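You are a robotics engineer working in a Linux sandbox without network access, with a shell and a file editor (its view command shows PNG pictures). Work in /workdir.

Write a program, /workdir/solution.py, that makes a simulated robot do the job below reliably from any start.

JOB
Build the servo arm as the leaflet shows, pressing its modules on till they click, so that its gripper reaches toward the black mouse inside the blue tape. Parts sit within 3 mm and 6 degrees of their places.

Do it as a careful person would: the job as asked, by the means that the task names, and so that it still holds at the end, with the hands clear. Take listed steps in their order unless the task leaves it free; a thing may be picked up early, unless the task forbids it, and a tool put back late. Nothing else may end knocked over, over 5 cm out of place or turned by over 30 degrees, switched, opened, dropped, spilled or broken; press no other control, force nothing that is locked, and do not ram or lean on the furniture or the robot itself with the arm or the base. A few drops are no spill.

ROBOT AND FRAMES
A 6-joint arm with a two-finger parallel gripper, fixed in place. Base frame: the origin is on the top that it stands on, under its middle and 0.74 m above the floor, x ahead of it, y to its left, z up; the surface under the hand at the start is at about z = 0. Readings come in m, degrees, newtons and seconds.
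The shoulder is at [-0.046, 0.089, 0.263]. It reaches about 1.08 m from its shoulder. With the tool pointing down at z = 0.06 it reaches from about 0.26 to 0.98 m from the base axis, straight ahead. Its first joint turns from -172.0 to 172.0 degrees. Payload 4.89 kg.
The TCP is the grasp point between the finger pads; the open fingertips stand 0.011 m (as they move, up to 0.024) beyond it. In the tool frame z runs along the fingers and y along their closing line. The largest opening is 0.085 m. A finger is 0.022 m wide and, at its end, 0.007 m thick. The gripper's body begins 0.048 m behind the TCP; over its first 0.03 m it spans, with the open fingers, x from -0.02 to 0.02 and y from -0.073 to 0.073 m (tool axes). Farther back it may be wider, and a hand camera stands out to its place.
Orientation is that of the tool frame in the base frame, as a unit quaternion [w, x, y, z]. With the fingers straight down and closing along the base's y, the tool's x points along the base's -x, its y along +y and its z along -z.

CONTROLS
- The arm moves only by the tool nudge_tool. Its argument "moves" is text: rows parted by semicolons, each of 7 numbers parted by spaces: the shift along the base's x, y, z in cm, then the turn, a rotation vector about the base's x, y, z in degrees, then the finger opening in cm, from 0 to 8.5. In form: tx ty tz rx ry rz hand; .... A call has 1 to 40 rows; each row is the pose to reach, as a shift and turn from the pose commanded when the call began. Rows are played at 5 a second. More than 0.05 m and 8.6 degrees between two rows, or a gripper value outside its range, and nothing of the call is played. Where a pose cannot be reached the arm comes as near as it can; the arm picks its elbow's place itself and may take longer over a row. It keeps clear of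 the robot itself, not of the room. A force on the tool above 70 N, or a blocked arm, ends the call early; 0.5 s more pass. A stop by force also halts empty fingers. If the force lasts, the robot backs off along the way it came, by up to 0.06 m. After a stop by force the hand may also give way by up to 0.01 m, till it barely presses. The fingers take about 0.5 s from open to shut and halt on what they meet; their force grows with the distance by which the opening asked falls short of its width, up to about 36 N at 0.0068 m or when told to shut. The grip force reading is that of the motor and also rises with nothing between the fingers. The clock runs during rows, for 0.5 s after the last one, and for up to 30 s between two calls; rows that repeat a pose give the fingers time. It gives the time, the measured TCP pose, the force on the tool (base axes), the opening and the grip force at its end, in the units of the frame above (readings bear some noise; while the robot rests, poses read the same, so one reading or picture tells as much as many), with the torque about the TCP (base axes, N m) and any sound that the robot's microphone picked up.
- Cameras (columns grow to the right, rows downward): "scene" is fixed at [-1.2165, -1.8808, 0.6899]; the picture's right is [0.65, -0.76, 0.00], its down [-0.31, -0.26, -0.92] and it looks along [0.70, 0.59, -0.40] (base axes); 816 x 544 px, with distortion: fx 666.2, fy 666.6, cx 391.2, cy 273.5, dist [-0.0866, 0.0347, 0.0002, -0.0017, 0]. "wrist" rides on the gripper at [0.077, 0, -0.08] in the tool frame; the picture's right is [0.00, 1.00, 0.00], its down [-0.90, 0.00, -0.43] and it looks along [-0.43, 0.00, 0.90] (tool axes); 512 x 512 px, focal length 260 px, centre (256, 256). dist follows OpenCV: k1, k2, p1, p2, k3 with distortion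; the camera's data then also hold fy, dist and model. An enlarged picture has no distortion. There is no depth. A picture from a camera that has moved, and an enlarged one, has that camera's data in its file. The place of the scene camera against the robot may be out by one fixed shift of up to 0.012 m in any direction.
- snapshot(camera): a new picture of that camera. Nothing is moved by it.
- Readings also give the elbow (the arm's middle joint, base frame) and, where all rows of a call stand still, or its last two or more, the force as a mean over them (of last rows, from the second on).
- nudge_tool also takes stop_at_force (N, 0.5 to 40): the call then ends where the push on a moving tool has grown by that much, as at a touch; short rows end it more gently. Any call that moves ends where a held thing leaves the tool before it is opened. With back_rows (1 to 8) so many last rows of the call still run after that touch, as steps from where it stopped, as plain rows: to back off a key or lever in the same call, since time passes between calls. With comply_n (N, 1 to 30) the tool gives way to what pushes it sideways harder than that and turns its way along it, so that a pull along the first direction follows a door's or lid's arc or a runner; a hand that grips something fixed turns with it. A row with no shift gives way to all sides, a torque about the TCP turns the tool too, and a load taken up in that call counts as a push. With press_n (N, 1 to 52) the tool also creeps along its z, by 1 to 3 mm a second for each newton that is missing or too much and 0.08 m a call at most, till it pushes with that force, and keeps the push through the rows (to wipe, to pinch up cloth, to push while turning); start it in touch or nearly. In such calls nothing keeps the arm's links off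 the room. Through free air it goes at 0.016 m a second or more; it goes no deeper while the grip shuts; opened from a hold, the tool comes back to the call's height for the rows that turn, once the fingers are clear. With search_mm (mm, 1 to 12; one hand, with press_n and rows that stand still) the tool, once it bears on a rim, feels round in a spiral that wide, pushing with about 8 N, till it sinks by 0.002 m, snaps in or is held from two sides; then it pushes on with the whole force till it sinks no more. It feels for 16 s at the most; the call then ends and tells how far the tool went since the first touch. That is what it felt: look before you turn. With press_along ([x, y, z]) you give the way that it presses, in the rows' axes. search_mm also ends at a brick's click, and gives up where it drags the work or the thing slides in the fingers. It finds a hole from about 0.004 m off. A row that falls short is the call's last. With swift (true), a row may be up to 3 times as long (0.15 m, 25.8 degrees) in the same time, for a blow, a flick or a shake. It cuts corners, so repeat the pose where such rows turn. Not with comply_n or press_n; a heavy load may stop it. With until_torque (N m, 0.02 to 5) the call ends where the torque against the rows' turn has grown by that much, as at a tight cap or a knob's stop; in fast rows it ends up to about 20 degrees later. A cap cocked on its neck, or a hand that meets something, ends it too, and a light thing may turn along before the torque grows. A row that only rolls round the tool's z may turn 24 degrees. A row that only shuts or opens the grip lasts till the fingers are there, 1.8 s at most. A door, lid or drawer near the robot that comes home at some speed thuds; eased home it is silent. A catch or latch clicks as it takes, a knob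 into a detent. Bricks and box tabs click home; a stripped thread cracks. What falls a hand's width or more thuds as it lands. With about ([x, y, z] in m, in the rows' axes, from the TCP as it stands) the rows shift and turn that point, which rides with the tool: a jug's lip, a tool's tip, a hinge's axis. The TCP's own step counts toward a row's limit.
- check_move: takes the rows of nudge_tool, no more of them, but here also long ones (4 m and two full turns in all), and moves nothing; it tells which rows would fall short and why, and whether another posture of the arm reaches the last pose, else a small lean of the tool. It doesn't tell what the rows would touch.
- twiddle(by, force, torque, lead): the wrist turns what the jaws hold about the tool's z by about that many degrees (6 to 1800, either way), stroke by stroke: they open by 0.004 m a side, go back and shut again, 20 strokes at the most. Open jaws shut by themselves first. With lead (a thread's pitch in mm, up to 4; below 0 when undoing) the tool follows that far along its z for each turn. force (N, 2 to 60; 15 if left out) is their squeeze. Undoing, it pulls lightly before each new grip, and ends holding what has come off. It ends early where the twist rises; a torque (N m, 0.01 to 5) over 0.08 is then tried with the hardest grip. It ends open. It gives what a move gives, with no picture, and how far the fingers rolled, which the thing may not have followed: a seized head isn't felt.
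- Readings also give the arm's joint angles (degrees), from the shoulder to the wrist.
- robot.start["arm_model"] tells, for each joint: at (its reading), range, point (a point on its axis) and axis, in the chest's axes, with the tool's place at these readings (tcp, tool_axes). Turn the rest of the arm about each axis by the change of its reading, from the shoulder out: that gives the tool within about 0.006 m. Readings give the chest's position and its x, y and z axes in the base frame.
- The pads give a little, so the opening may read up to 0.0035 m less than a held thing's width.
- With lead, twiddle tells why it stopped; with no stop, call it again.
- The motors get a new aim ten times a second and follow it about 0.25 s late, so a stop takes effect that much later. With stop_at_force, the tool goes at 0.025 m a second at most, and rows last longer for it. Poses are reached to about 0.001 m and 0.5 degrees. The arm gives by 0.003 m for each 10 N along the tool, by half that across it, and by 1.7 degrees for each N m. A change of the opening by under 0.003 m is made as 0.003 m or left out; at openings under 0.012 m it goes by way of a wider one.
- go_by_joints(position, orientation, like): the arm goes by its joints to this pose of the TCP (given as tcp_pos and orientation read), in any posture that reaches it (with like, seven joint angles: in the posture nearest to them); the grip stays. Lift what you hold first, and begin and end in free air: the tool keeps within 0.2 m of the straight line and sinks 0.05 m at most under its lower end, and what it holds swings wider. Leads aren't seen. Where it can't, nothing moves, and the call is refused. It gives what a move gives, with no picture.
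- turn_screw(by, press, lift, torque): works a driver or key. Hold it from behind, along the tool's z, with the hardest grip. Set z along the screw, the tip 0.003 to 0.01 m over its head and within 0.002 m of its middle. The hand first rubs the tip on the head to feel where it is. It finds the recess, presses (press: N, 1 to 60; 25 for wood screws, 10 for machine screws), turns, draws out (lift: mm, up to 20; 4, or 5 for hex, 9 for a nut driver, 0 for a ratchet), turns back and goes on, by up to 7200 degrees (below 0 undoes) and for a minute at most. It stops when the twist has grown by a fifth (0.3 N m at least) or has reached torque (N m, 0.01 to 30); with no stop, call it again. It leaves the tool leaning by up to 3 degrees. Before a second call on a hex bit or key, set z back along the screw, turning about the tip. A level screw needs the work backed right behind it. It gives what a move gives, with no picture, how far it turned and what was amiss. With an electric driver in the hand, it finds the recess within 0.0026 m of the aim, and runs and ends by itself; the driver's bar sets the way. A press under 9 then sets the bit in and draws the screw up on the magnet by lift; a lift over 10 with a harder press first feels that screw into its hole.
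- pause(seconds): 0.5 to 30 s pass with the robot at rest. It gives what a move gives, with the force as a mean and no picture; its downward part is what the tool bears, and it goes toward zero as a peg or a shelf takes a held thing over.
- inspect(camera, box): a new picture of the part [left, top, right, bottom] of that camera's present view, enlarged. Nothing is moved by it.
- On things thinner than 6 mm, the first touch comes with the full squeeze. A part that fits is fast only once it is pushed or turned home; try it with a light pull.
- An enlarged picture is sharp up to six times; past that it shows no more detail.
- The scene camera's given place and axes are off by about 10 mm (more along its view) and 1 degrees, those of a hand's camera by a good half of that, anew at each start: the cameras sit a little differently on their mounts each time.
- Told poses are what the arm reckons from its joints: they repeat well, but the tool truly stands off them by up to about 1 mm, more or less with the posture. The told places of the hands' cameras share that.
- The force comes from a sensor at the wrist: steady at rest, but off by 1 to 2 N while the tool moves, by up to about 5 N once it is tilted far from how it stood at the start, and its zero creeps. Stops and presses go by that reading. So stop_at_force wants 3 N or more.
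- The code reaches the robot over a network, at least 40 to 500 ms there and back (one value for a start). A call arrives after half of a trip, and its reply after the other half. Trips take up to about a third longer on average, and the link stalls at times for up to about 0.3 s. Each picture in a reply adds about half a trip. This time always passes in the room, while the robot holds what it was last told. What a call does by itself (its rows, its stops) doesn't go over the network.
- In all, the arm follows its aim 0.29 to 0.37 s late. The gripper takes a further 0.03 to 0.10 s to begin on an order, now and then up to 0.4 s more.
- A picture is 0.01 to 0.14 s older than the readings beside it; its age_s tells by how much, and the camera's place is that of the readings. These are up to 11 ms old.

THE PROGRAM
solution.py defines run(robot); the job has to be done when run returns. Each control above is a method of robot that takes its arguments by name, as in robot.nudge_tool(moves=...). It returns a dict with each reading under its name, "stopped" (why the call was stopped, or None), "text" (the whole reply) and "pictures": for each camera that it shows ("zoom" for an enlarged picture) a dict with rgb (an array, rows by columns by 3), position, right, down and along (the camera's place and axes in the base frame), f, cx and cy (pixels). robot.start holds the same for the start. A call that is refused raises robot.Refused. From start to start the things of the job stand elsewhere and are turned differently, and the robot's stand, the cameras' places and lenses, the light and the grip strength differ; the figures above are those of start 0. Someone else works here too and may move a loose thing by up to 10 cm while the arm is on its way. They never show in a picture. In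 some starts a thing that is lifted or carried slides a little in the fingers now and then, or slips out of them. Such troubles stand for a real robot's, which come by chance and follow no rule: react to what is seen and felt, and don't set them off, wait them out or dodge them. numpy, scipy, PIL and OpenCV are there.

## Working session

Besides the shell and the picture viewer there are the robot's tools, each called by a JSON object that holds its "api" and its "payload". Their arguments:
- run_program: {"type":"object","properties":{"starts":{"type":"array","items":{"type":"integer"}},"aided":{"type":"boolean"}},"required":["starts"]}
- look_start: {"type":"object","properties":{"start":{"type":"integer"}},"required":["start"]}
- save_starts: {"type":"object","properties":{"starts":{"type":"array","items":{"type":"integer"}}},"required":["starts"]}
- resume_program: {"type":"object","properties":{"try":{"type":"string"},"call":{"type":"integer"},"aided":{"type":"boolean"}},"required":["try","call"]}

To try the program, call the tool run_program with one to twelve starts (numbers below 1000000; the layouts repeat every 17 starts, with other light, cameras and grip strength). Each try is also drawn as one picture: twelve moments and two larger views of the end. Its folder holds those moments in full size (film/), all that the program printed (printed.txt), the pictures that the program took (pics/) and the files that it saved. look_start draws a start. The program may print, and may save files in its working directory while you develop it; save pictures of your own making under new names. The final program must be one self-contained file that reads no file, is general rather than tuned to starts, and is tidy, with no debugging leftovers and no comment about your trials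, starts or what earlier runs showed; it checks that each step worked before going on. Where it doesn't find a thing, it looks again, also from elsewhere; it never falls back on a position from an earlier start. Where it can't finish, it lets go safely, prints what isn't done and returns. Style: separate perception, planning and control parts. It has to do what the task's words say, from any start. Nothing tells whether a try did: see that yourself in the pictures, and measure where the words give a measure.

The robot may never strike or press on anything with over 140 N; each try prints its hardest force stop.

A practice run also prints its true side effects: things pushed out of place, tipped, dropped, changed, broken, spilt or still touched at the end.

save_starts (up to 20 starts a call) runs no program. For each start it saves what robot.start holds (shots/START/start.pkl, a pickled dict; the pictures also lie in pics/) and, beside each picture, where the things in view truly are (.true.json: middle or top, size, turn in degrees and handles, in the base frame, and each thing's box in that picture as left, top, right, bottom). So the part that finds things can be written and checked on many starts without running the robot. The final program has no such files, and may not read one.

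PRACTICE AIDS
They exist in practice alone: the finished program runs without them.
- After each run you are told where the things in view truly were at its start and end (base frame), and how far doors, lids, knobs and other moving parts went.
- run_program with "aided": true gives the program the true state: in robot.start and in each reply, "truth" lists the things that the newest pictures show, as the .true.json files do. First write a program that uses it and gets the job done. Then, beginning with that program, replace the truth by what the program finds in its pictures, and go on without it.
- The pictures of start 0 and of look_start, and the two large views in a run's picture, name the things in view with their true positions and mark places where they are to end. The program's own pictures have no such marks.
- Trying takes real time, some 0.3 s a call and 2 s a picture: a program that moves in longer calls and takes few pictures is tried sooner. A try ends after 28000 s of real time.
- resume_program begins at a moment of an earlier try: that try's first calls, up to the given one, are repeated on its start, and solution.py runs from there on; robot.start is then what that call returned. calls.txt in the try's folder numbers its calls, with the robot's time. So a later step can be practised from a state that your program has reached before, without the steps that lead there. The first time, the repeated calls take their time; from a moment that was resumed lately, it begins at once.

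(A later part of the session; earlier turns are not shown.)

{"api": "run_program", "payload": {"starts": [6000,6001,6002,6003,6004,6005,6006,6007,6008], "aided": false}}

```text
start 6000: the program ran to its end; ended at 1111 s after 638 calls; force stops 0; side effects: none; picture: runs/047_start6000/film.png
truly, at the start (base frame, m): arm battery middle [0.45, 0.035, 0.013], turned -97.0 degrees; black mouse middle [0.355, 0.271, 0.016], turned -55.0 degrees; red stop button middle [0.58, 0.027, 0.013], turned 40.0 degrees; base servo middle [0.654, 0.052, 0.024], turned 127.0 degrees; turntable middle [0.759, 0.051, 0.012], turned 174.0 degrees; shoulder servo middle [0.845, 0.271, 0.024], turned -71.0 degrees; upper arm link middle [0.872, 0.367, 0.039], turned -121.0 degrees; blue elbow servo middle [0.927, 0.216, 0.024], turned 156.0 degrees; forearm tube middle [0.588, 0.382, 0.013], turned -14.0 degrees; counterweight middle [1.045, 0.225, 0.008], turned -120.0 degrees; wrist servo middle [0.424, 0.384, 0.033], turned 20.0 degrees; small gripper middle [0.253, 0.366, 0.06], turned -172.0 degrees; white camera middle [0.429, 0.188, 0.013], turned 98.0 degrees; arm leaflet middle [0.573, 0.534, 0.133], turned -1.0 degrees; arm base board middle [0.605, 0.22, 0.019], turned 0.0 degrees; wooden gripper stand middle [0.305, 0.165, 0.047], turned 0.0 degrees
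truly, at the end (base frame, m): arm battery middle [0.6, 0.172, 0.029], turned 0.0 degrees; black mouse middle [0.52, 0.255, 0.03], turned 0.0 degrees; servo controller middle [0.683, 0.172, 0.029], turned 0.0 degrees; red stop button middle [0.52, 0.172, 0.03], turned -1.0 degrees; base servo middle [0.67, 0.255, 0.04], turned 0.0 degrees; turntable middle [0.68, 0.255, 0.066], turned -180.0 degrees; shoulder servo middle [0.687, 0.255, 0.091], turned 0.0 degrees; upper arm link middle [0.68, 0.255, 0.144], turned 180.0 degrees; blue elbow servo middle [0.687, 0.255, 0.197], turned 0.0 degrees; forearm tube middle [0.64, 0.255, 0.223], turned 0.0 degrees; counterweight middle [0.709, 0.255, 0.234], turned 0.0 degrees; wrist servo middle [0.544, 0.253, 0.215], turned 0.0 degrees; small gripper middle [0.52, 0.254, 0.162], turned 180.0 degrees; white camera middle [0.544, 0.254, 0.251], turned 0.0 degrees; arm base board middle [0.605, 0.22, 0.019], turned 0.0 degrees
Trying again: the part slipped out of the fingers.
Trying again: the part slipped out of the fingers.
Trying again: the part slipped out of the fingers.
The servo arm is built.

start 6001: the program ran to its end; ended at 1372 s after 632 calls; force stops 0; side effects: none; picture: runs/047_start6001/film.png
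truly, at the start (base frame, m): arm battery middle [0.376, 0.408, 0.013], turned -5.0 degrees; black mouse middle [0.584, 0.326, 0.016], turned -173.0 degrees; servo controller middle [0.394, -0.067, 0.012], turned 57.0 degrees; red stop button middle [0.328, 0.253, 0.013], turned -172.0 degrees; base servo middle [0.847, 0.147, 0.024], turned 128.0 degrees; turntable middle [1.055, 0.096, 0.012], turned -108.0 degrees; shoulder servo middle [0.916, 0.137, 0.024], turned -169.0 degrees; upper arm link middle [0.785, 0.047, 0.039], turned -89.0 degrees; blue elbow servo middle [0.932, -0.027, 0.024], turned 68.0 degrees; forearm tube middle [0.798, 0.328, 0.013], turned 1.0 degrees; counterweight middle [0.867, 0.216, 0.008], turned 36.0 degrees; wrist servo middle [0.597, -0.066, 0.033], turned -27.0 degrees; small gripper middle [0.643, 0.016, 0.06], turned 55.0 degrees; white camera middle [0.382, 0.253, 0.013], turned -60.0 degrees; wooden gripper stand middle [0.355, 0.115, 0.047], turned 0.0 degrees; arm base board middle [0.655, 0.17, 0.019], turned 0.0 degrees
truly, at the end (base frame, m): arm battery middle [0.65, 0.122, 0.029], turned 0.0 degrees; black mouse middle [0.57, 0.205, 0.03], turned 0.0 degrees; servo controller middle [0.733, 0.122, 0.029], turned 0.0 degrees; red stop button middle [0.57, 0.122, 0.03], turned 179.0 degrees; base servo middle [0.72, 0.205, 0.04], turned 0.0 degrees; turntable middle [0.73, 0.205, 0.066], turned 180.0 degrees; shoulder servo middle [0.738, 0.205, 0.091], turned 0.0 degrees; upper arm link middle [0.73, 0.205, 0.144], turned 0.0 degrees; blue elbow servo middle [0.737, 0.205, 0.197], turned -1.0 degrees; forearm tube middle [0.69, 0.205, 0.223], turned 0.0 degrees; counterweight middle [0.759, 0.205, 0.234],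 turned -1.0 degrees; wrist servo middle [0.594, 0.204, 0.215], turned 0.0 degrees; small gripper middle [0.57, 0.205, 0.162], turned 0.0 degrees; white camera middle [0.594, 0.205, 0.251], turned 0.0 degrees; arm base board middle [0.655, 0.17, 0.019], turned 0.0 degrees
Trying again: the part slipped out of the fingers.
Trying again: the part slipped out of the fingers.
The servo arm is built.

start 6002: the program ran to its end; ended at 1058 s after 545 calls; force stops 0; side effects: none; picture: runs/047_start6002/film.png
truly, at the start (base frame, m): arm battery middle [0.355, 0.308, 0.013], turned -16.0 degrees; black mouse middle [0.446, 0.368, 0.016], turned -79.0 degrees; servo controller middle [0.598, -0.013, 0.012], turned -92.0 degrees; red stop button middle [0.301, 0.379, 0.013], turned -103.0 degrees; base servo middle [0.84, 0.347, 0.024], turned -35.0 degrees; turntable middle [0.678, 0.062, 0.012], turned -68.0 degrees; shoulder servo middle [0.835, 0.281, 0.024], turned -173.0 degrees; upper arm link middle [0.856, 0.214, 0.039], turned -116.0 degrees; blue elbow servo middle [1.001, 0.216, 0.024], turned 151.0 degrees; forearm tube middle [0.63, 0.39, 0.013], turned 10.0 degrees; counterweight middle [0.789, 0.147, 0.008], turned -133.0 degrees; wrist servo middle [0.269, 0.275, 0.033], turned -128.0 degrees; small gripper middle [0.414, 0.118, 0.06], turned -131.0 degrees; white camera middle [0.377, 0.392, 0.013], turned -168.0 degrees; board leaflet middle [-0.045, 0.529, 0.133], turned 0.0 degrees; green terminal block middle [0.093, 0.33, 0.011], turned 0.0 degrees
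truly, at the end (base frame, m): arm battery middle [0.6, 0.172, 0.029], turned 0.0 degrees; black mouse middle [0.52, 0.255, 0.03], turned 0.0 degrees; servo controller middle [0.683, 0.172, 0.029], turned 0.0 degrees; red stop button middle [0.52, 0.172, 0.03], turned -91.0 degrees; base servo middle [0.67, 0.255, 0.04], turned 0.0 degrees; turntable middle [0.68, 0.255, 0.066], turned 0.0 degrees; shoulder servo middle [0.688, 0.255, 0.091], turned 0.0 degrees; upper arm link middle [0.68, 0.255, 0.144], turned 180.0 degrees; blue elbow servo middle [0.687, 0.255, 0.197], turned 0.0 degrees; forearm tube middle [0.641, 0.255, 0.223], turned 0.0 degrees; counterweight middle [0.71, 0.255, 0.234], turned 0.0 degrees; wrist servo middle [0.545, 0.254, 0.215], turned 0.0 degrees; small gripper middle [0.52, 0.255, 0.162], turned 180.0 degrees; white camera middle [0.544, 0.255, 0.251], turned 0.0 degrees; arm base board middle [0.605, 0.22, 0.019], turned 0.0 degrees
The servo arm is built.

start 6003: the program ran to its end; ended at 867 s after 514 calls; force stops 0; side effects: none; picture: runs/047_start6003/film.png
truly, at the start (base frame, m): arm battery middle [0.288, -0.382, 0.013], turned -113.0 degrees; black mouse middle [0.663, -0.21, 0.016], turned -55.0 degrees; servo controller middle [0.374, -0.022, 0.012], turned 142.0 degrees; red stop button middle [0.554, -0.119, 0.013], turned -94.0 degrees; base servo middle [0.942, -0.436, 0.024], turned -115.0 degrees; turntable middle [0.7, -0.742, 0.012], turned 93.0 degrees; shoulder servo middle [0.8, -0.545, 0.024], turned 101.0 degrees; upper arm link middle [0.742, -0.59, 0.039], turned 149.0 degrees; blue elbow servo middle [0.696, -0.526, 0.024], turned 74.0 degrees; forearm tube middle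 [0.919, -0.573, 0.013], turned 32.0 degrees; counterweight middle [0.527, -0.546, 0.008], turned 154.0 degrees; wrist servo middle [0.459, -0.149, 0.033], turned -79.0 degrees; small gripper middle [0.348, -0.431, 0.06], turned 91.0 degrees; white camera middle [0.494, 0.003, 0.013], turned 40.0 degrees; wooden gripper stand middle [0.332, -0.17, 0.047], turned -45.0 degrees; arm base board middle [0.583, -0.343, 0.019], turned -45.0 degrees
truly, at the end (base frame, m): arm battery middle [0.546, -0.373, 0.029], turned -45.0 degrees; black mouse middle [0.548, -0.258, 0.03], turned -45.0 degrees; servo controller middle [0.605, -0.432, 0.029], turned -45.0 degrees; red stop button middle [0.49, -0.317, 0.03], turned -137.0 degrees; base servo middle [0.654, -0.364, 0.04], turned -45.0 degrees; turntable middle [0.661, -0.371, 0.066], turned 134.0 degrees; shoulder servo middle [0.666, -0.377, 0.091], turned -46.0 degrees; upper arm link middle [0.661, -0.371, 0.144], turned 134.0 degrees; blue elbow servo middle [0.666, -0.376, 0.197], turned -45.0 degrees; forearm tube middle [0.633, -0.343, 0.223], turned -45.0 degrees; counterweight middle [0.682, -0.392, 0.234], turned -45.0 degrees; wrist servo middle [0.565, -0.276, 0.215], turned -45.0 degrees; small gripper middle [0.548, -0.258, 0.162], turned 135.0 degrees; white camera middle [0.565, -0.275, 0.251], turned -45.0 degrees; arm base board middle [0.584, -0.343, 0.019], turned -45.0 degrees
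Trying again: the part slipped out of the fingers.
The servo arm is built.

start 6004: the program ran to its end; ended at 1180 s after 669 calls; force stops 0; side effects: none; picture: runs/047_start6004/film.png
truly, at the start (base frame, m): arm battery middle [0.445, 0.2, 0.013], turned 4.0 degrees; black mouse middle [0.459, 0.431, 0.016], turned 178.0 degrees; servo controller middle [0.302, 0.113, 0.012], turned -155.0 degrees; red stop button middle [0.47, 0.054, 0.013], turned -8.0 degrees; base servo middle [0.921, 0.334, 0.024], turned 83.0 degrees; turntable middle [0.977, 0.182, 0.012], turned 120.0 degrees; shoulder servo middle [0.889, 0.095, 0.024], turned -17.0 degrees; upper arm link middle [0.816, 0.437, 0.039], turned 146.0 degrees; blue elbow servo middle [0.972, 0.465, 0.024], turned -63.0 degrees; forearm tube middle [0.661, 0.418, 0.013], turned -20.0 degrees; wrist servo middle [0.415, 0.282, 0.033], turned -165.0 degrees; small gripper middle [0.346, 0.401, 0.06], turned -113.0 degrees; white camera middle [0.53, 0.131, 0.013], turned -166.0 degrees; board leaflet middle [0.005, 0.579, 0.133], turned 0.0 degrees; green terminal block middle [0.143, 0.38, 0.011], turned 0.0 degrees; green terminal block middle [0.197, 0.355, 0.011], turned 0.0 degrees
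truly, at the end (base frame, m): arm battery middle [0.65, 0.222, 0.029], turned 0.0 degrees; black mouse middle [0.572, 0.305, 0.03], turned 0.0 degrees; servo controller middle [0.733, 0.222, 0.029], turned 0.0 degrees; red stop button middle [0.57, 0.222, 0.03], turned 0.0 degrees; base servo middle [0.72, 0.305, 0.04], turned 0.0 degrees; turntable middle [0.73, 0.305, 0.066], turned 180.0 degrees; shoulder servo middle [0.738, 0.305, 0.091], turned 0.0 degrees; upper arm link middle [0.73, 0.305, 0.144], turned 180.0 degrees; blue elbow servo middle [0.737, 0.305, 0.197], turned -1.0 degrees; forearm tube middle [0.691, 0.305, 0.223], turned 0.0 degrees; counterweight middle [0.76, 0.305, 0.234], turned 0.0 degrees; wrist servo middle [0.595, 0.304, 0.215], turned 0.0 degrees; small gripper middle [0.57, 0.305, 0.162], turned 180.0 degrees; white camera middle [0.595, 0.305, 0.251], turned 0.0 degrees; arm base board middle [0.655, 0.27, 0.019], turned 0.0 degrees; arm leaflet middle [0.668, 0.586, 0.133], turned 0.0 degrees
Trying again: the part slipped out of the fingers.
Trying again: the part slipped out of the fingers.
Trying again: the part slipped out of the fingers.
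The servo arm is built.

start 6005: the program ran to its end; ended at 966 s after 519 calls; force stops 0; side effects: none; picture: runs/047_start6005/film.png
truly, at the start (base frame, m): arm battery middle [0.437, -0.127, 0.013], turned -79.0 degrees; black mouse middle [0.526, -0.043, 0.016], turned 47.0 degrees; servo controller middle [0.271, -0.177, 0.012], turned 167.0 degrees; red stop button middle [0.488, -0.362, 0.013], turned 14.0 degrees; base servo middle [0.802, -0.302, 0.024], turned -95.0 degrees; turntable middle [0.73, -0.477, 0.012], turned 19.0 degrees; shoulder servo middle [0.671, -0.536, 0.024], turned 86.0 degrees; upper arm link middle [0.827, -0.528, 0.039], turned -98.0 degrees; blue elbow servo middle [0.941, -0.268, 0.024], turned -115.0 degrees; forearm tube middle [0.976, -0.519, 0.013], turned -152.0 degrees; counterweight middle [0.523, -0.44, 0.008], turned 157.0 degrees; wrist servo middle [0.649, -0.13, 0.033], turned -58.0 degrees; white camera middle [0.695, -0.195, 0.013], turned 101.0 degrees; wooden gripper stand middle [0.332, -0.099, 0.047], turned -45.0 degrees; arm base board middle [0.583, -0.272, 0.019], turned -45.0 degrees
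truly, at the end (base frame, m): arm battery middle [0.546, -0.303, 0.029], turned -45.0 degrees; black mouse middle [0.548, -0.187, 0.03], turned -46.0 degrees; servo controller middle [0.605, -0.361, 0.029], turned -45.0 degrees; red stop button middle [0.49, -0.246, 0.03], turned -46.0 degrees; base servo middle [0.654, -0.294, 0.04], turned -45.0 degrees; turntable middle [0.661, -0.301, 0.066], turned -45.0 degrees; shoulder servo middle [0.667, -0.306, 0.091], turned -45.0 degrees; upper arm link middle [0.661, -0.3, 0.144], turned -45.0 degrees; blue elbow servo middle [0.666, -0.306, 0.197], turned -45.0 degrees; forearm tube middle [0.634, -0.272, 0.223], turned -45.0 degrees; counterweight middle [0.682, -0.321, 0.234], turned -45.0 degrees; wrist servo middle [0.565, -0.205, 0.215], turned -45.0 degrees; small gripper middle [0.548, -0.187, 0.162], turned 135.0 degrees; white camera middle [0.566, -0.204, 0.251], turned -45.0 degrees; arm base board middle [0.584, -0.272, 0.019], turned -45.0 degrees
Trying again: the fingers did not close on the forearm.
The servo arm is built.

start 6006: the program ran to its end; ended at 843 s after 488 calls; force stops 0; side effects: none; picture: runs/047_start6006/film.png
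truly, at the start (base frame, m): arm battery middle [0.351, 0.317, 0.013], turned 138.0 degrees; black mouse middle [0.56, 0.429, 0.016], turned -2.0 degrees; servo controller middle [0.456, 0.371, 0.012], turned -103.0 degrees; base servo middle [0.861, 0.395, 0.024], turned 48.0 degrees; turntable middle [0.685, 0.107, 0.012], turned 67.0 degrees; shoulder servo middle [0.842, 0.162, 0.024], turned 7.0 degrees; upper arm link middle [1.022, 0.118, 0.039], turned -159.0 degrees; blue elbow servo middle [0.939, 0.06, 0.024], turned -101.0 degrees; forearm tube middle [0.733, 0.435, 0.013], turned -14.0 degrees; counterweight middle [0.983, 0.32, 0.008], turned 32.0 degrees; wrist servo middle [0.6, 0.109, 0.033], turned -68.0 degrees; small gripper middle [0.262, 0.219, 0.06], turned -134.0 degrees; white camera middle [0.43, 0.269, 0.013], turned -66.0 degrees
truly, at the end (base frame, m): arm battery middle [0.651, 0.222, 0.029], turned 0.0 degrees; black mouse middle [0.571, 0.305, 0.03], turned 0.0 degrees; servo controller middle [0.733, 0.222, 0.029], turned 0.0 degrees; red stop button middle [0.57, 0.222, 0.03], turned -90.0 degrees; base servo middle [0.72, 0.305, 0.04], turned 0.0 degrees; turntable middle [0.73, 0.305, 0.066], turned 0.0 degrees; shoulder servo middle [0.738, 0.305, 0.091], turned 0.0 degrees; upper arm link middle [0.73, 0.305, 0.144], turned 180.0 degrees; blue elbow servo middle [0.737, 0.305, 0.197], turned 0.0 degrees; forearm tube middle [0.691, 0.305, 0.223], turned 0.0 degrees; counterweight middle [0.76, 0.305, 0.234], turned 0.0 degrees; wrist servo middle [0.595, 0.305, 0.215], turned 0.0 degrees; small gripper middle [0.57, 0.306, 0.162], turned 180.0 degrees; white camera middle [0.594, 0.306, 0.251], turned 0.0 degrees;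 arm base board middle [0.655, 0.27, 0.019], turned 0.0 degrees
The servo arm is built.

start 6007: the program ran to its end; ended at 1127 s after 559 calls; force stops 0; side effects: none; picture: runs/047_start6007/film.png
truly, at the start (base frame, m): arm battery middle [0.381, -0.338, 0.013], turned -105.0 degrees; black mouse middle [0.543, -0.425, 0.016], turned -167.0 degrees; servo controller middle [0.312, -0.11, 0.012], turned 140.0 degrees; red stop button middle [0.647, -0.057, 0.013], turned -117.0 degrees; base servo middle [0.866, -0.428, 0.024], turned -135.0 degrees; turntable middle [0.867, -0.536, 0.012], turned -59.0 degrees; shoulder servo middle [0.862, -0.641, 0.024], turned -26.0 degrees; upper arm link middle [0.647, -0.579, 0.039], turned -76.0 degrees; blue elbow servo middle [0.978, -0.333, 0.024], turned -172.0 degrees; forearm tube middle [0.734, -0.147, 0.013], turned -53.0 degrees; counterweight middle [0.664, -0.468, 0.008], turned -176.0 degrees; wrist servo middle [0.541, 0.038, 0.033], turned -76.0 degrees; small gripper middle [0.556, -0.095, 0.06], turned -41.0 degrees; white camera middle [0.473, -0.161, 0.013], turned -171.0 degrees; wooden gripper stand middle [0.403, -0.099, 0.047], turned -45.0 degrees; green terminal block middle [0.39, 0.112, 0.011], turned -45.0 degrees
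truly, at the end (base frame, m): arm battery middle [0.617, -0.303, 0.029], turned -45.0 degrees; black mouse middle [0.62, -0.187, 0.03], turned -46.0 degrees; servo controller middle [0.675, -0.361, 0.029], turned -45.0 degrees; red stop button middle [0.56, -0.246, 0.03], turned -134.0 degrees; base servo middle [0.725, -0.294, 0.04], turned -45.0 degrees; turntable middle [0.732, -0.301, 0.066], turned -45.0 degrees; shoulder servo middle [0.737, -0.306, 0.091], turned -45.0 degrees; upper arm link middle [0.732, -0.3, 0.144], turned -45.0 degrees; blue elbow servo middle [0.737, -0.306, 0.197], turned -45.0 degrees; forearm tube middle [0.704, -0.272, 0.223], turned -45.0 degrees; counterweight middle [0.753, -0.321, 0.234], turned -46.0 degrees; wrist servo middle [0.636, -0.205, 0.215], turned -45.0 degrees; small gripper middle [0.619, -0.187, 0.162], turned -45.0 degrees; white camera middle [0.636, -0.204, 0.251], turned -45.0 degrees; arm base board middle [0.654, -0.272, 0.019], turned -45.0 degrees
Trying again: the part slipped out of the fingers.
Trying again: the controller has moved far in the fingers.
The servo arm is built.

start 6008: the program ran to its end; ended at 1570 s after 731 calls; force stops 0; side effects: none; picture: runs/047_start6008/film.png
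truly, at the start (base frame, m): arm battery middle [0.489, -0.156, 0.013], turned 115.0 degrees; black mouse middle [0.626, -0.173, 0.016], turned -21.0 degrees; servo controller middle [0.434, -0.094, 0.012], turned -150.0 degrees; red stop button middle [0.537, -0.057, 0.013], turned 13.0 degrees; base servo middle [0.795, -0.557, 0.024], turned 155.0 degrees; turntable middle [0.581, -0.584, 0.012], turned 2.0 degrees; shoulder servo middle [0.959, -0.428, 0.024], turned 71.0 degrees; upper arm link middle [0.875, -0.421, 0.039], turned -140.0 degrees; blue elbow servo middle [0.911, -0.601, 0.024], turned 67.0 degrees; forearm tube middle [0.777, -0.34, 0.013], turned -31.0 degrees; counterweight middle [0.729, -0.746, 0.008], turned -131.0 degrees; wrist servo middle [0.388, -0.014, 0.033], turned -112.0 degrees; small gripper middle [0.294, -0.301, 0.06], turned -112.0 degrees; white camera middle [0.525, -0.499, 0.013], turned -16.0 degrees; arm base board middle [0.583, -0.343, 0.019], turned -45.0 degrees; wooden gripper stand middle [0.332, -0.17, 0.047], turned -45.0 degrees
truly, at the end (base frame, m): arm battery middle [0.546, -0.373, 0.029], turned -46.0 degrees; black mouse middle [0.548, -0.258, 0.03], turned -45.0 degrees; servo controller middle [0.604, -0.432, 0.029], turned -45.0 degrees; red stop button middle [0.489, -0.317, 0.03], turned -47.0 degrees; base servo middle [0.654, -0.364, 0.04], turned -45.0 degrees; turntable middle [0.661, -0.371, 0.066], turned -45.0 degrees; shoulder servo middle [0.666, -0.377, 0.091], turned -45.0 degrees; upper arm link middle [0.661, -0.371, 0.144], turned 135.0 degrees; blue elbow servo middle [0.666, -0.377, 0.197], turned -45.0 degrees; forearm tube middle [0.634, -0.344, 0.224], turned -45.0 degrees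; counterweight middle [0.682, -0.393, 0.234], turned -45.0 degrees; small gripper middle [0.294, -0.301, 0.06], turned -112.0 degrees; white camera middle [0.525, -0.499, 0.013], turned -16.0 degrees; arm base board middle [0.583, -0.343, 0.019], turned -45.0 degrees
Trying again: the part slipped out of the fingers.
Trying again: the stop button has tilted in the fingers.
Trying again: the fingers did not close on the stop button.
Trying again: the part slipped out of the fingers.
Trying again: the wrist servo could not be approached.
Trying again: the wrist servo could not be approached.
Trying again: the wrist servo could not be approached.
Trying again: the wrist servo could not be approached.
Trying again: the wrist servo could not be approached.
Trying again: the wrist servo could not be approached.
Trying again: the wrist servo could not be approached.
Trying again: the wrist servo could not be approached.
Trying again: the wrist servo could not be approached.
Trying again: the wrist servo could not be approached.
Trying again: the wrist servo could not be approached.
Trying again: the wrist servo could not be approached.
Trying again: the wrist servo could not be approached.
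Trying again: the wrist servo could not be approached.
Not built in: wrist servo, gripper, camera
```

View /workdir/runs/047_start6008/film.png

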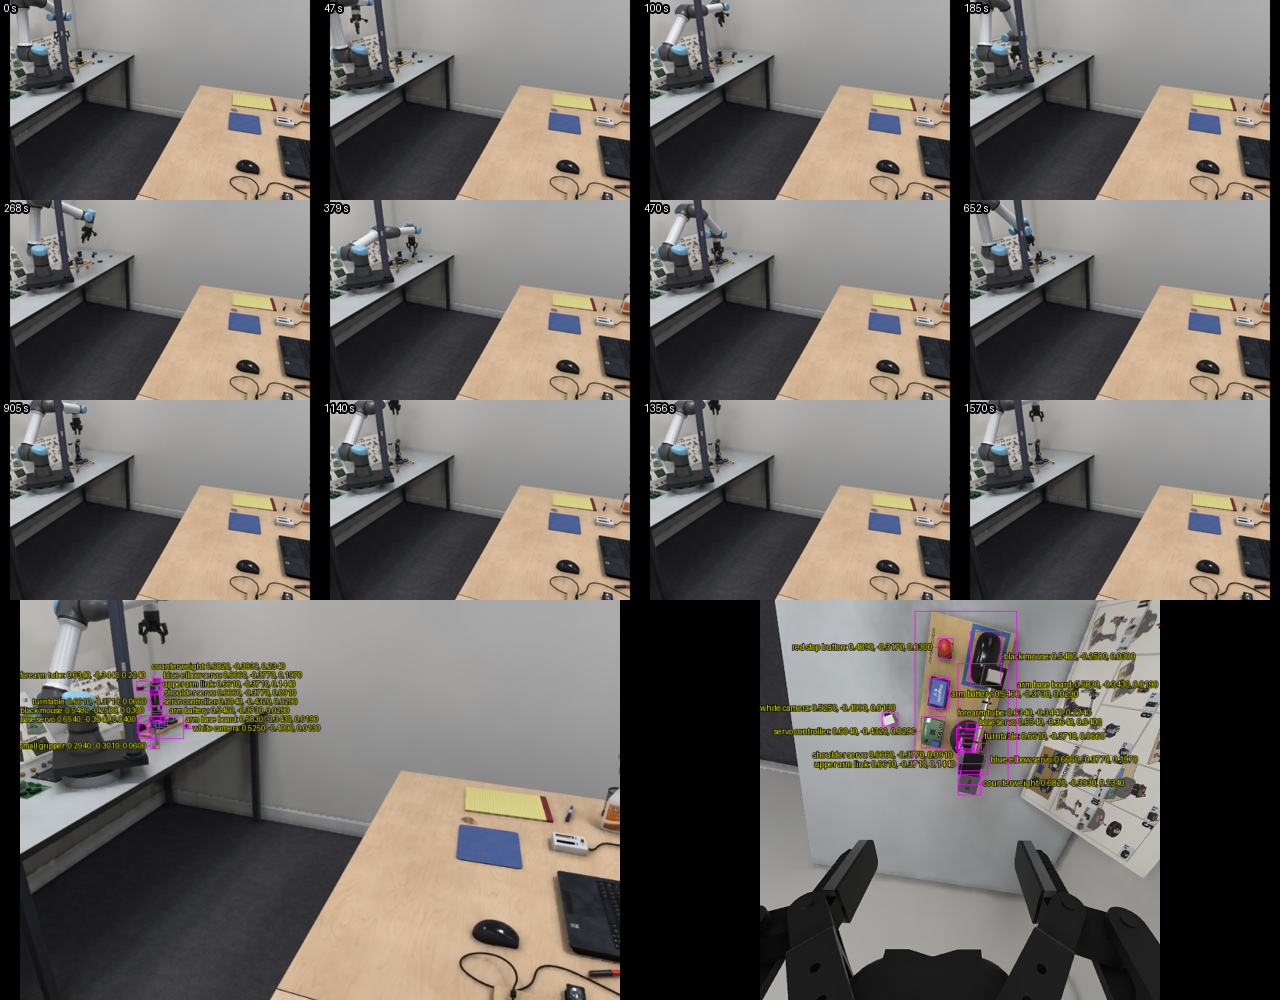

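```bash
cd /workdir && cat runs/047_start6008/printed.txt | head -40; wc -l runs/047_start6008/calls.txt; ls runs/047_start6008 runs/047_start6008/pics | tail -30; wc -l src/*.py; cat dev/hooks.py
```

```text
Trying again: the part slipped out of the fingers.
Trying again: the stop button has tilted in the fingers.
Trying again: the fingers did not close on the stop button.
Trying again: the part slipped out of the fingers.
Trying again: the wrist servo could not be approached.
Trying again: the wrist servo could not be approached.
Trying again: the wrist servo could not be approached.
Trying again: the wrist servo could not be approached.
Trying again: the wrist servo could not be approached.
Trying again: the wrist servo could not be approached.
Trying again: the wrist servo could not be approached.
Trying again: the wrist servo could not be approached.
Trying again: the wrist servo could not be approached.
Trying again: the wrist servo could not be approached.
Trying again: the wrist servo could not be approached.
Trying again: the wrist servo could not be approached.
Trying again: the wrist servo could not be approached.
Trying again: the wrist servo could not be approached.
Not built in: wrist servo, gripper, camera
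731 runs/047_start6008/calls.txt
433_zoom.json
433_zoom.png
437_zoom.json
437_zoom.png
441_zoom.json
441_zoom.png
519_zoom.json
519_zoom.png
523_zoom.json
523_zoom.png
527_zoom.json
527_zoom.png
543_zoom.json
543_zoom.png
547_zoom.json
547_zoom.png
551_zoom.json
551_zoom.png
569_zoom.json
569_zoom.png
573_zoom.json
573_zoom.png
577_zoom.json
577_zoom.png
596_zoom.json
596_zoom.png
600_zoom.json
600_zoom.png
604_zoom.json
604_zoom.png
   289 src/10_geometry.py
   165 src/20_kit.py
   277 src/30_edges.py
   282 src/35_search.py
   231 src/37_survey.py
   711 src/40_planning.py
   149 src/50_control.py
   523 src/60_job.py
  2627 total


import pickle as _pickle, sys as _sys, traceback as _tb, time as _time, random as _random
np.set_printoptions(suppress=True,precision=2,linewidth=200)
_NAMES={'arm battery':'battery','black mouse':'mouse','servo controller':'controller','red stop button':'stop button','blue elbow servo':'elbow servo','forearm tube':'forearm','small gripper':'gripper','white camera':'camera'}
_LOG=[]; _TR={}; _S={'calls':0,'b':None,'t':0,'stop':None}; _TXT=[]; _DROPPED=set()
def _state(b):
    s=b.scene
    return dict(table=s.table,board=s.board,wall=s.wall,ground=s.ground,loose=dict(s.loose),built=dict(s.built),fix=[('L' if a is LEAFLET else 'S',p) for a,p in s.fixtures],mount=b.arm.lens.mount,colour=b.arm.lens.table,barred=list(s.barred),unsure=set(b.unsure),
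                load=None if b.load is None else (b.load.name,b.load.width,b.load.hold),in_hand=None if getattr(b,'in_hand',None) is None else (b.in_hand.place.copy(),b.in_hand.support))
def _say(*a): _TXT.append(' '.join([f"[{_S['calls']} {_S['t']:.0f}s]"]+[str(x) for x in a]))
_print=print
def print(*a):
    _say('PRINT',*a)
    if not str(a[0]).startswith('Trying'): _print(*a)
_view=Arm.view
def _v(self,*a,**k):
    v=_view(self,*a,**k); f=_sys._getframe(1)
    _LOG.append(dict(tag=f.f_code.co_name,up=f.f_back.f_code.co_name,name=f.f_locals.get('name') or getattr(f.f_locals.get('load'),'name',None) or f.f_back.f_locals.get('name'),jpg=cv2.imencode('.jpg',v.rgb,[1,97,cv2.IMWRITE_JPEG_SAMPLING_FACTOR,cv2.IMWRITE_JPEG_SAMPLING_FACTOR_444])[1],f=v.focal,c=v.centre+0.5,tool=v.tool,w=v.opening,call=_S['calls'],state=_state(_S['b']),truth=dict(_TR),fresh=_S.get('fresh')))
    return v
Arm.view=_v
def _wrapf(name,fmt):
    f=globals()[name]
    def g(*a,**k):
        t=_time.process_time(); r=f(*a,**k); m=fmt(a,r)
        if m: _say('  ',name,m,'(%.1fs)'%(_time.process_time()-t))
        return r
    globals()[name]=g
def _pn(part): return [n for n,p in PARTS.items() if p is part or p.shape is part][0]
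def _d(a,b): return f'{(b-a)[:3,3]} {turn_of(b[:3,:3]@a[:3,:3].T)}'
def _tilt(p): return np.degrees(np.arccos(np.clip(p[2,2],-1,1)))
def _at(n,p): return f'{apply(p,PARTS[n].shape.middle).round(0)} tilt {_tilt(p):.0f} up {p[2,:3]}'
def _true(n): return f"TRUE {(np.array(_TR[n]['centre'])*1000).round(0)} tilt {_TR[n].get('tilt')}"+('' if n in _S.get('fresh',[]) else ' (stale)') if n in _TR else ''
_wrapf('examine',lambda a,r:f'{_pn(a[0])} {r[0]:.2f} {_d(a[1],r[1])}')
_wrapf('seek',lambda a,r:f'{_pn(a[0])} '+'; '.join(f'{m:.2f} {_at(_pn(a[0]),p)}' for m,p in r)+' '+_true(_pn(a[0])))
_wrapf('study',lambda a,r:f'{_pn(a[0])} {r[0]:.2f} {_at(_pn(a[0]),r[1])} {len(a[2])} views '+_true(_pn(a[0])))
_wrapf('slide_in_hand',lambda a,r:'None' if r is None else '' if np.allclose(r,np.eye(4)) else f'{apply(r,apply(a[1].place,a[0].middle))-apply(a[1].place,a[0].middle)} {turn_of(r)}')
_wrapf('refit_board',lambda a,r:f'{r.support} {_d(a[1],r.place)}')
_wrapf('fit_mate',lambda a,r:f'{r.support} {_d(a[1],r.place)}')
_wrapf('fit_spin',lambda a,r:f'{_pn(a[0])} {r:.1f}' if abs(r)>0.9 or r==0 else '')
_wrapf('plan_drag',lambda a,r:f'{a[1]} '+('None' if r is None else f'w {r[0].load.width:.0f} lean {180-_tilt(r[0].tool):.0f} {r[1]}'))
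_wrapf('blocker',lambda a,r:f'{a[2]} {r}')
_wrapf('calibrate',lambda a,r:f'{r.support} {r.place[:3,3]} {turn_of(r.place)} mount {a[0].mount[:3,3]}')
_wrapf('recognise',lambda a,r:f'{len(a[1])} spots, missing {[n for n in a[0] if n not in r]}')
_wrapf('plan_remedy',lambda a,r:f'{a[2]} '+('None' if r is None else f'w {r[0].load.width:.0f} lean {180-_tilt(r[0].tool):.0f}/{180-_tilt(r[1][0]@inverse(r[0].load.hold)):.0f} tip {angle_between(r[1][0][2,:3],r[1][1][2,:3]):.0f} room {r[0].room:.1f} from {_at(a[2],a[1].loose[a[2]])} to {_at(a[2],r[1][1])}'))
def _wrapm(cls,name):
    f=getattr(cls,name)
    def g(self,*a,**k):
        _say(name,*[x for x in a if isinstance(x,str)])
        if name=='advance': _LOG.append(dict(tag='advance',name=a[0],state=_state(self),call=_S['calls'],truth=dict(_TR)))
        return f(self,*a,**k)
    setattr(cls,name,g)
for _n in ('advance','find_again','recover','set_aside','push_home','put_down','withdraw','review'): _wrapm(Builder,_n)
_sv=Builder.survey
def _survey(self):
    _sv(self); _LOG.append(dict(tag='scene',state=_state(self),clutter=self.scene.clutter,truth=dict(_TR),call=_S['calls'],start={k:v for k,v in self.arm.robot.start.items() if k!='pictures'})); _say('surveyed',len(self.scene.clutter))
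    if globals().get('SURVEY_ONLY'): raise SystemExit
Builder.survey=_survey
_init=Builder.__init__
def _i(self,robot): _S['b']=self; _init(self,robot)
Builder.__init__=_i
_play=Arm.play
def _p(self,tools,opening=None,**k):
    b=_S['b']; f=_sys._getframe(1)
    if globals().get('DROP') and b.load and b.load.name not in _DROPPED and f.f_code.co_name=='follow' and f.f_back.f_code.co_name=='go':
        _DROPPED.add(b.load.name)
        if _RND.random()<DROP:
            i=_RND.randrange(1,len(tools)); tools=tools[:i+2]
            self.opening=0; rows=self.rows(tools).split('; '); w=min(8.5,b.load.width/10+1.5)
            rows=[r if j<i-1 else r.rsplit(' ',1)[0]+f' {w:.2f}' for j,r in enumerate(rows+[rows[-1]]*2)][-40:]
            self.note(self.robot.nudge_tool(moves='; '.join(rows))); self.aim=self.tool; self.opening=w*10
            _say('DROP',b.load.name,'at',self.tool[:3,3]); raise Trouble('test drop')
    try: r=_play(self,tools,opening,**k)
    except Trouble: _say('SLIP',b.load and b.load.name,self.tool[:3,3]); raise
    if opening==0 and f.f_code.co_name=='fingers' and 'load' in f.f_back.f_locals and abs(self.width-f.f_back.f_locals['load'].width)>1.5: _say('      width',round(self.width,1),round(f.f_back.f_locals['load'].width,1))
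    while f and 'end' not in f.f_locals: f=f.f_back
    extra=[l for l in r['text'].split('\n') if not any(l.startswith(x) for x in ('mean f','time_s','tcp_pos','orient','ft_','width','grip_f','joint','elbow','chest'))]
    if not k and not r['stopped'] and difference(tools[-1],self.tool)[0]>3 and len(tools)<40: _say('      SHORT',_d(tools[-1],self.tool),'F',self.force)
    if extra or 'press_n' in k or (k and f): _say('     ',k,'h %.1f'%(self.tool[2,3]-f.f_locals['end'][2,3]) if f else '',(self.tool-f.f_locals['end'])[:2,3] if f else self.tool[:3,3],'F',self.force,'Tz',self.torque[2],'w %.1f'%self.width,[e.split(';')[0].replace('the force on the tool changed by as much as was asked','touch')[:150] for e in extra])
    return r
Arm.play=_p
_run=run
def run(robot):
    global _RND; _RND=_random.Random(str(robot.start['tcp_pos'])+str(sum(p['rgb'].sum() for k,p in robot.start.get('pictures',{}).items() if k=='wrist')))
    def wrap_(name):
        f=getattr(robot,name)
        def g(**k):
            r=f(**k); _S['calls']+=1; _S['t']=r.get('time_s',_S['t'])
            if name in ('snapshot','inspect'):
                _S['fresh']=[]
                for o in r.get('truth',[]) or []:
                    n=_NAMES.get(o['name'],o['name']); b=_S['b']; _S['fresh'].append(n)
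                    if n in _TR and (n in PARTS or 'board' in n or 'stand' in n) and _S.get('last')!=n and np.linalg.norm(np.subtract(o['centre'],_TR[n]['centre']))>0.0025 and not (b.load and b.load.name==n): _say('   TRUTH moved',n,_TR[n]['centre'],'->',o['centre'],o['yaw'],o.get('tilt'))
                    _TR[n]=o
                if _S['b'].load: _S['last']=_S['b'].load.name
            return r
        setattr(robot,name,g)
    for n in ('nudge_tool','snapshot','inspect','check_move','pause'): wrap_(n)
    try:
        if globals().get('RESUME'):
            R=_pickle.loads(RESUME); robot.start.setdefault('pictures',{}); robot.start['pictures']['wrist']=robot.snapshot(camera='wrist')['pictures']['wrist'] if 0 else R['picture']
            b=Builder(robot); st=R['state']; b.arm.lens.mount=st['mount']; b.arm.lens.table=st['colour']; _S['calls']=R['call']; _DROPPED.update(R['dropped']); b.kinematics=Kinematics(R['start'])
            b.scene=Scene(st['table'],st['board'],st['wall'],st['ground'],dict(st['loose']),dict(st['built']),[(LEAFLET if k=='L' else STAND,p) for k,p in st['fix']],R['clutter']); b.unsure=set(st['unsure']); b.arm.opening=b.arm.width
            _LOG.append(dict(tag='scene',state=_state(b),clutter=b.scene.clutter,truth={},call=R['call'],start=R['start']))
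            b.build(); b.withdraw(); print('left',[n for n in PARTS if n not in b.scene.built])
        else: _run(robot)
    except SystemExit: pass
    except Exception: print(_tb.format_exc())
    finally:
        _say('end cpu',round(_time.process_time())); _pickle.dump(_LOG,open('log.pkl','wb')); open('log.txt','w').write('\n'.join(_TXT)+'\n')
        _print('drops',sum('DROP' in t for t in _TXT),'slips',sum('SLIP' in t for t in _TXT),'other retries',sum('Trying' in t and 'test drop' not in t and 'slipped' not in t for t in _TXT))
```

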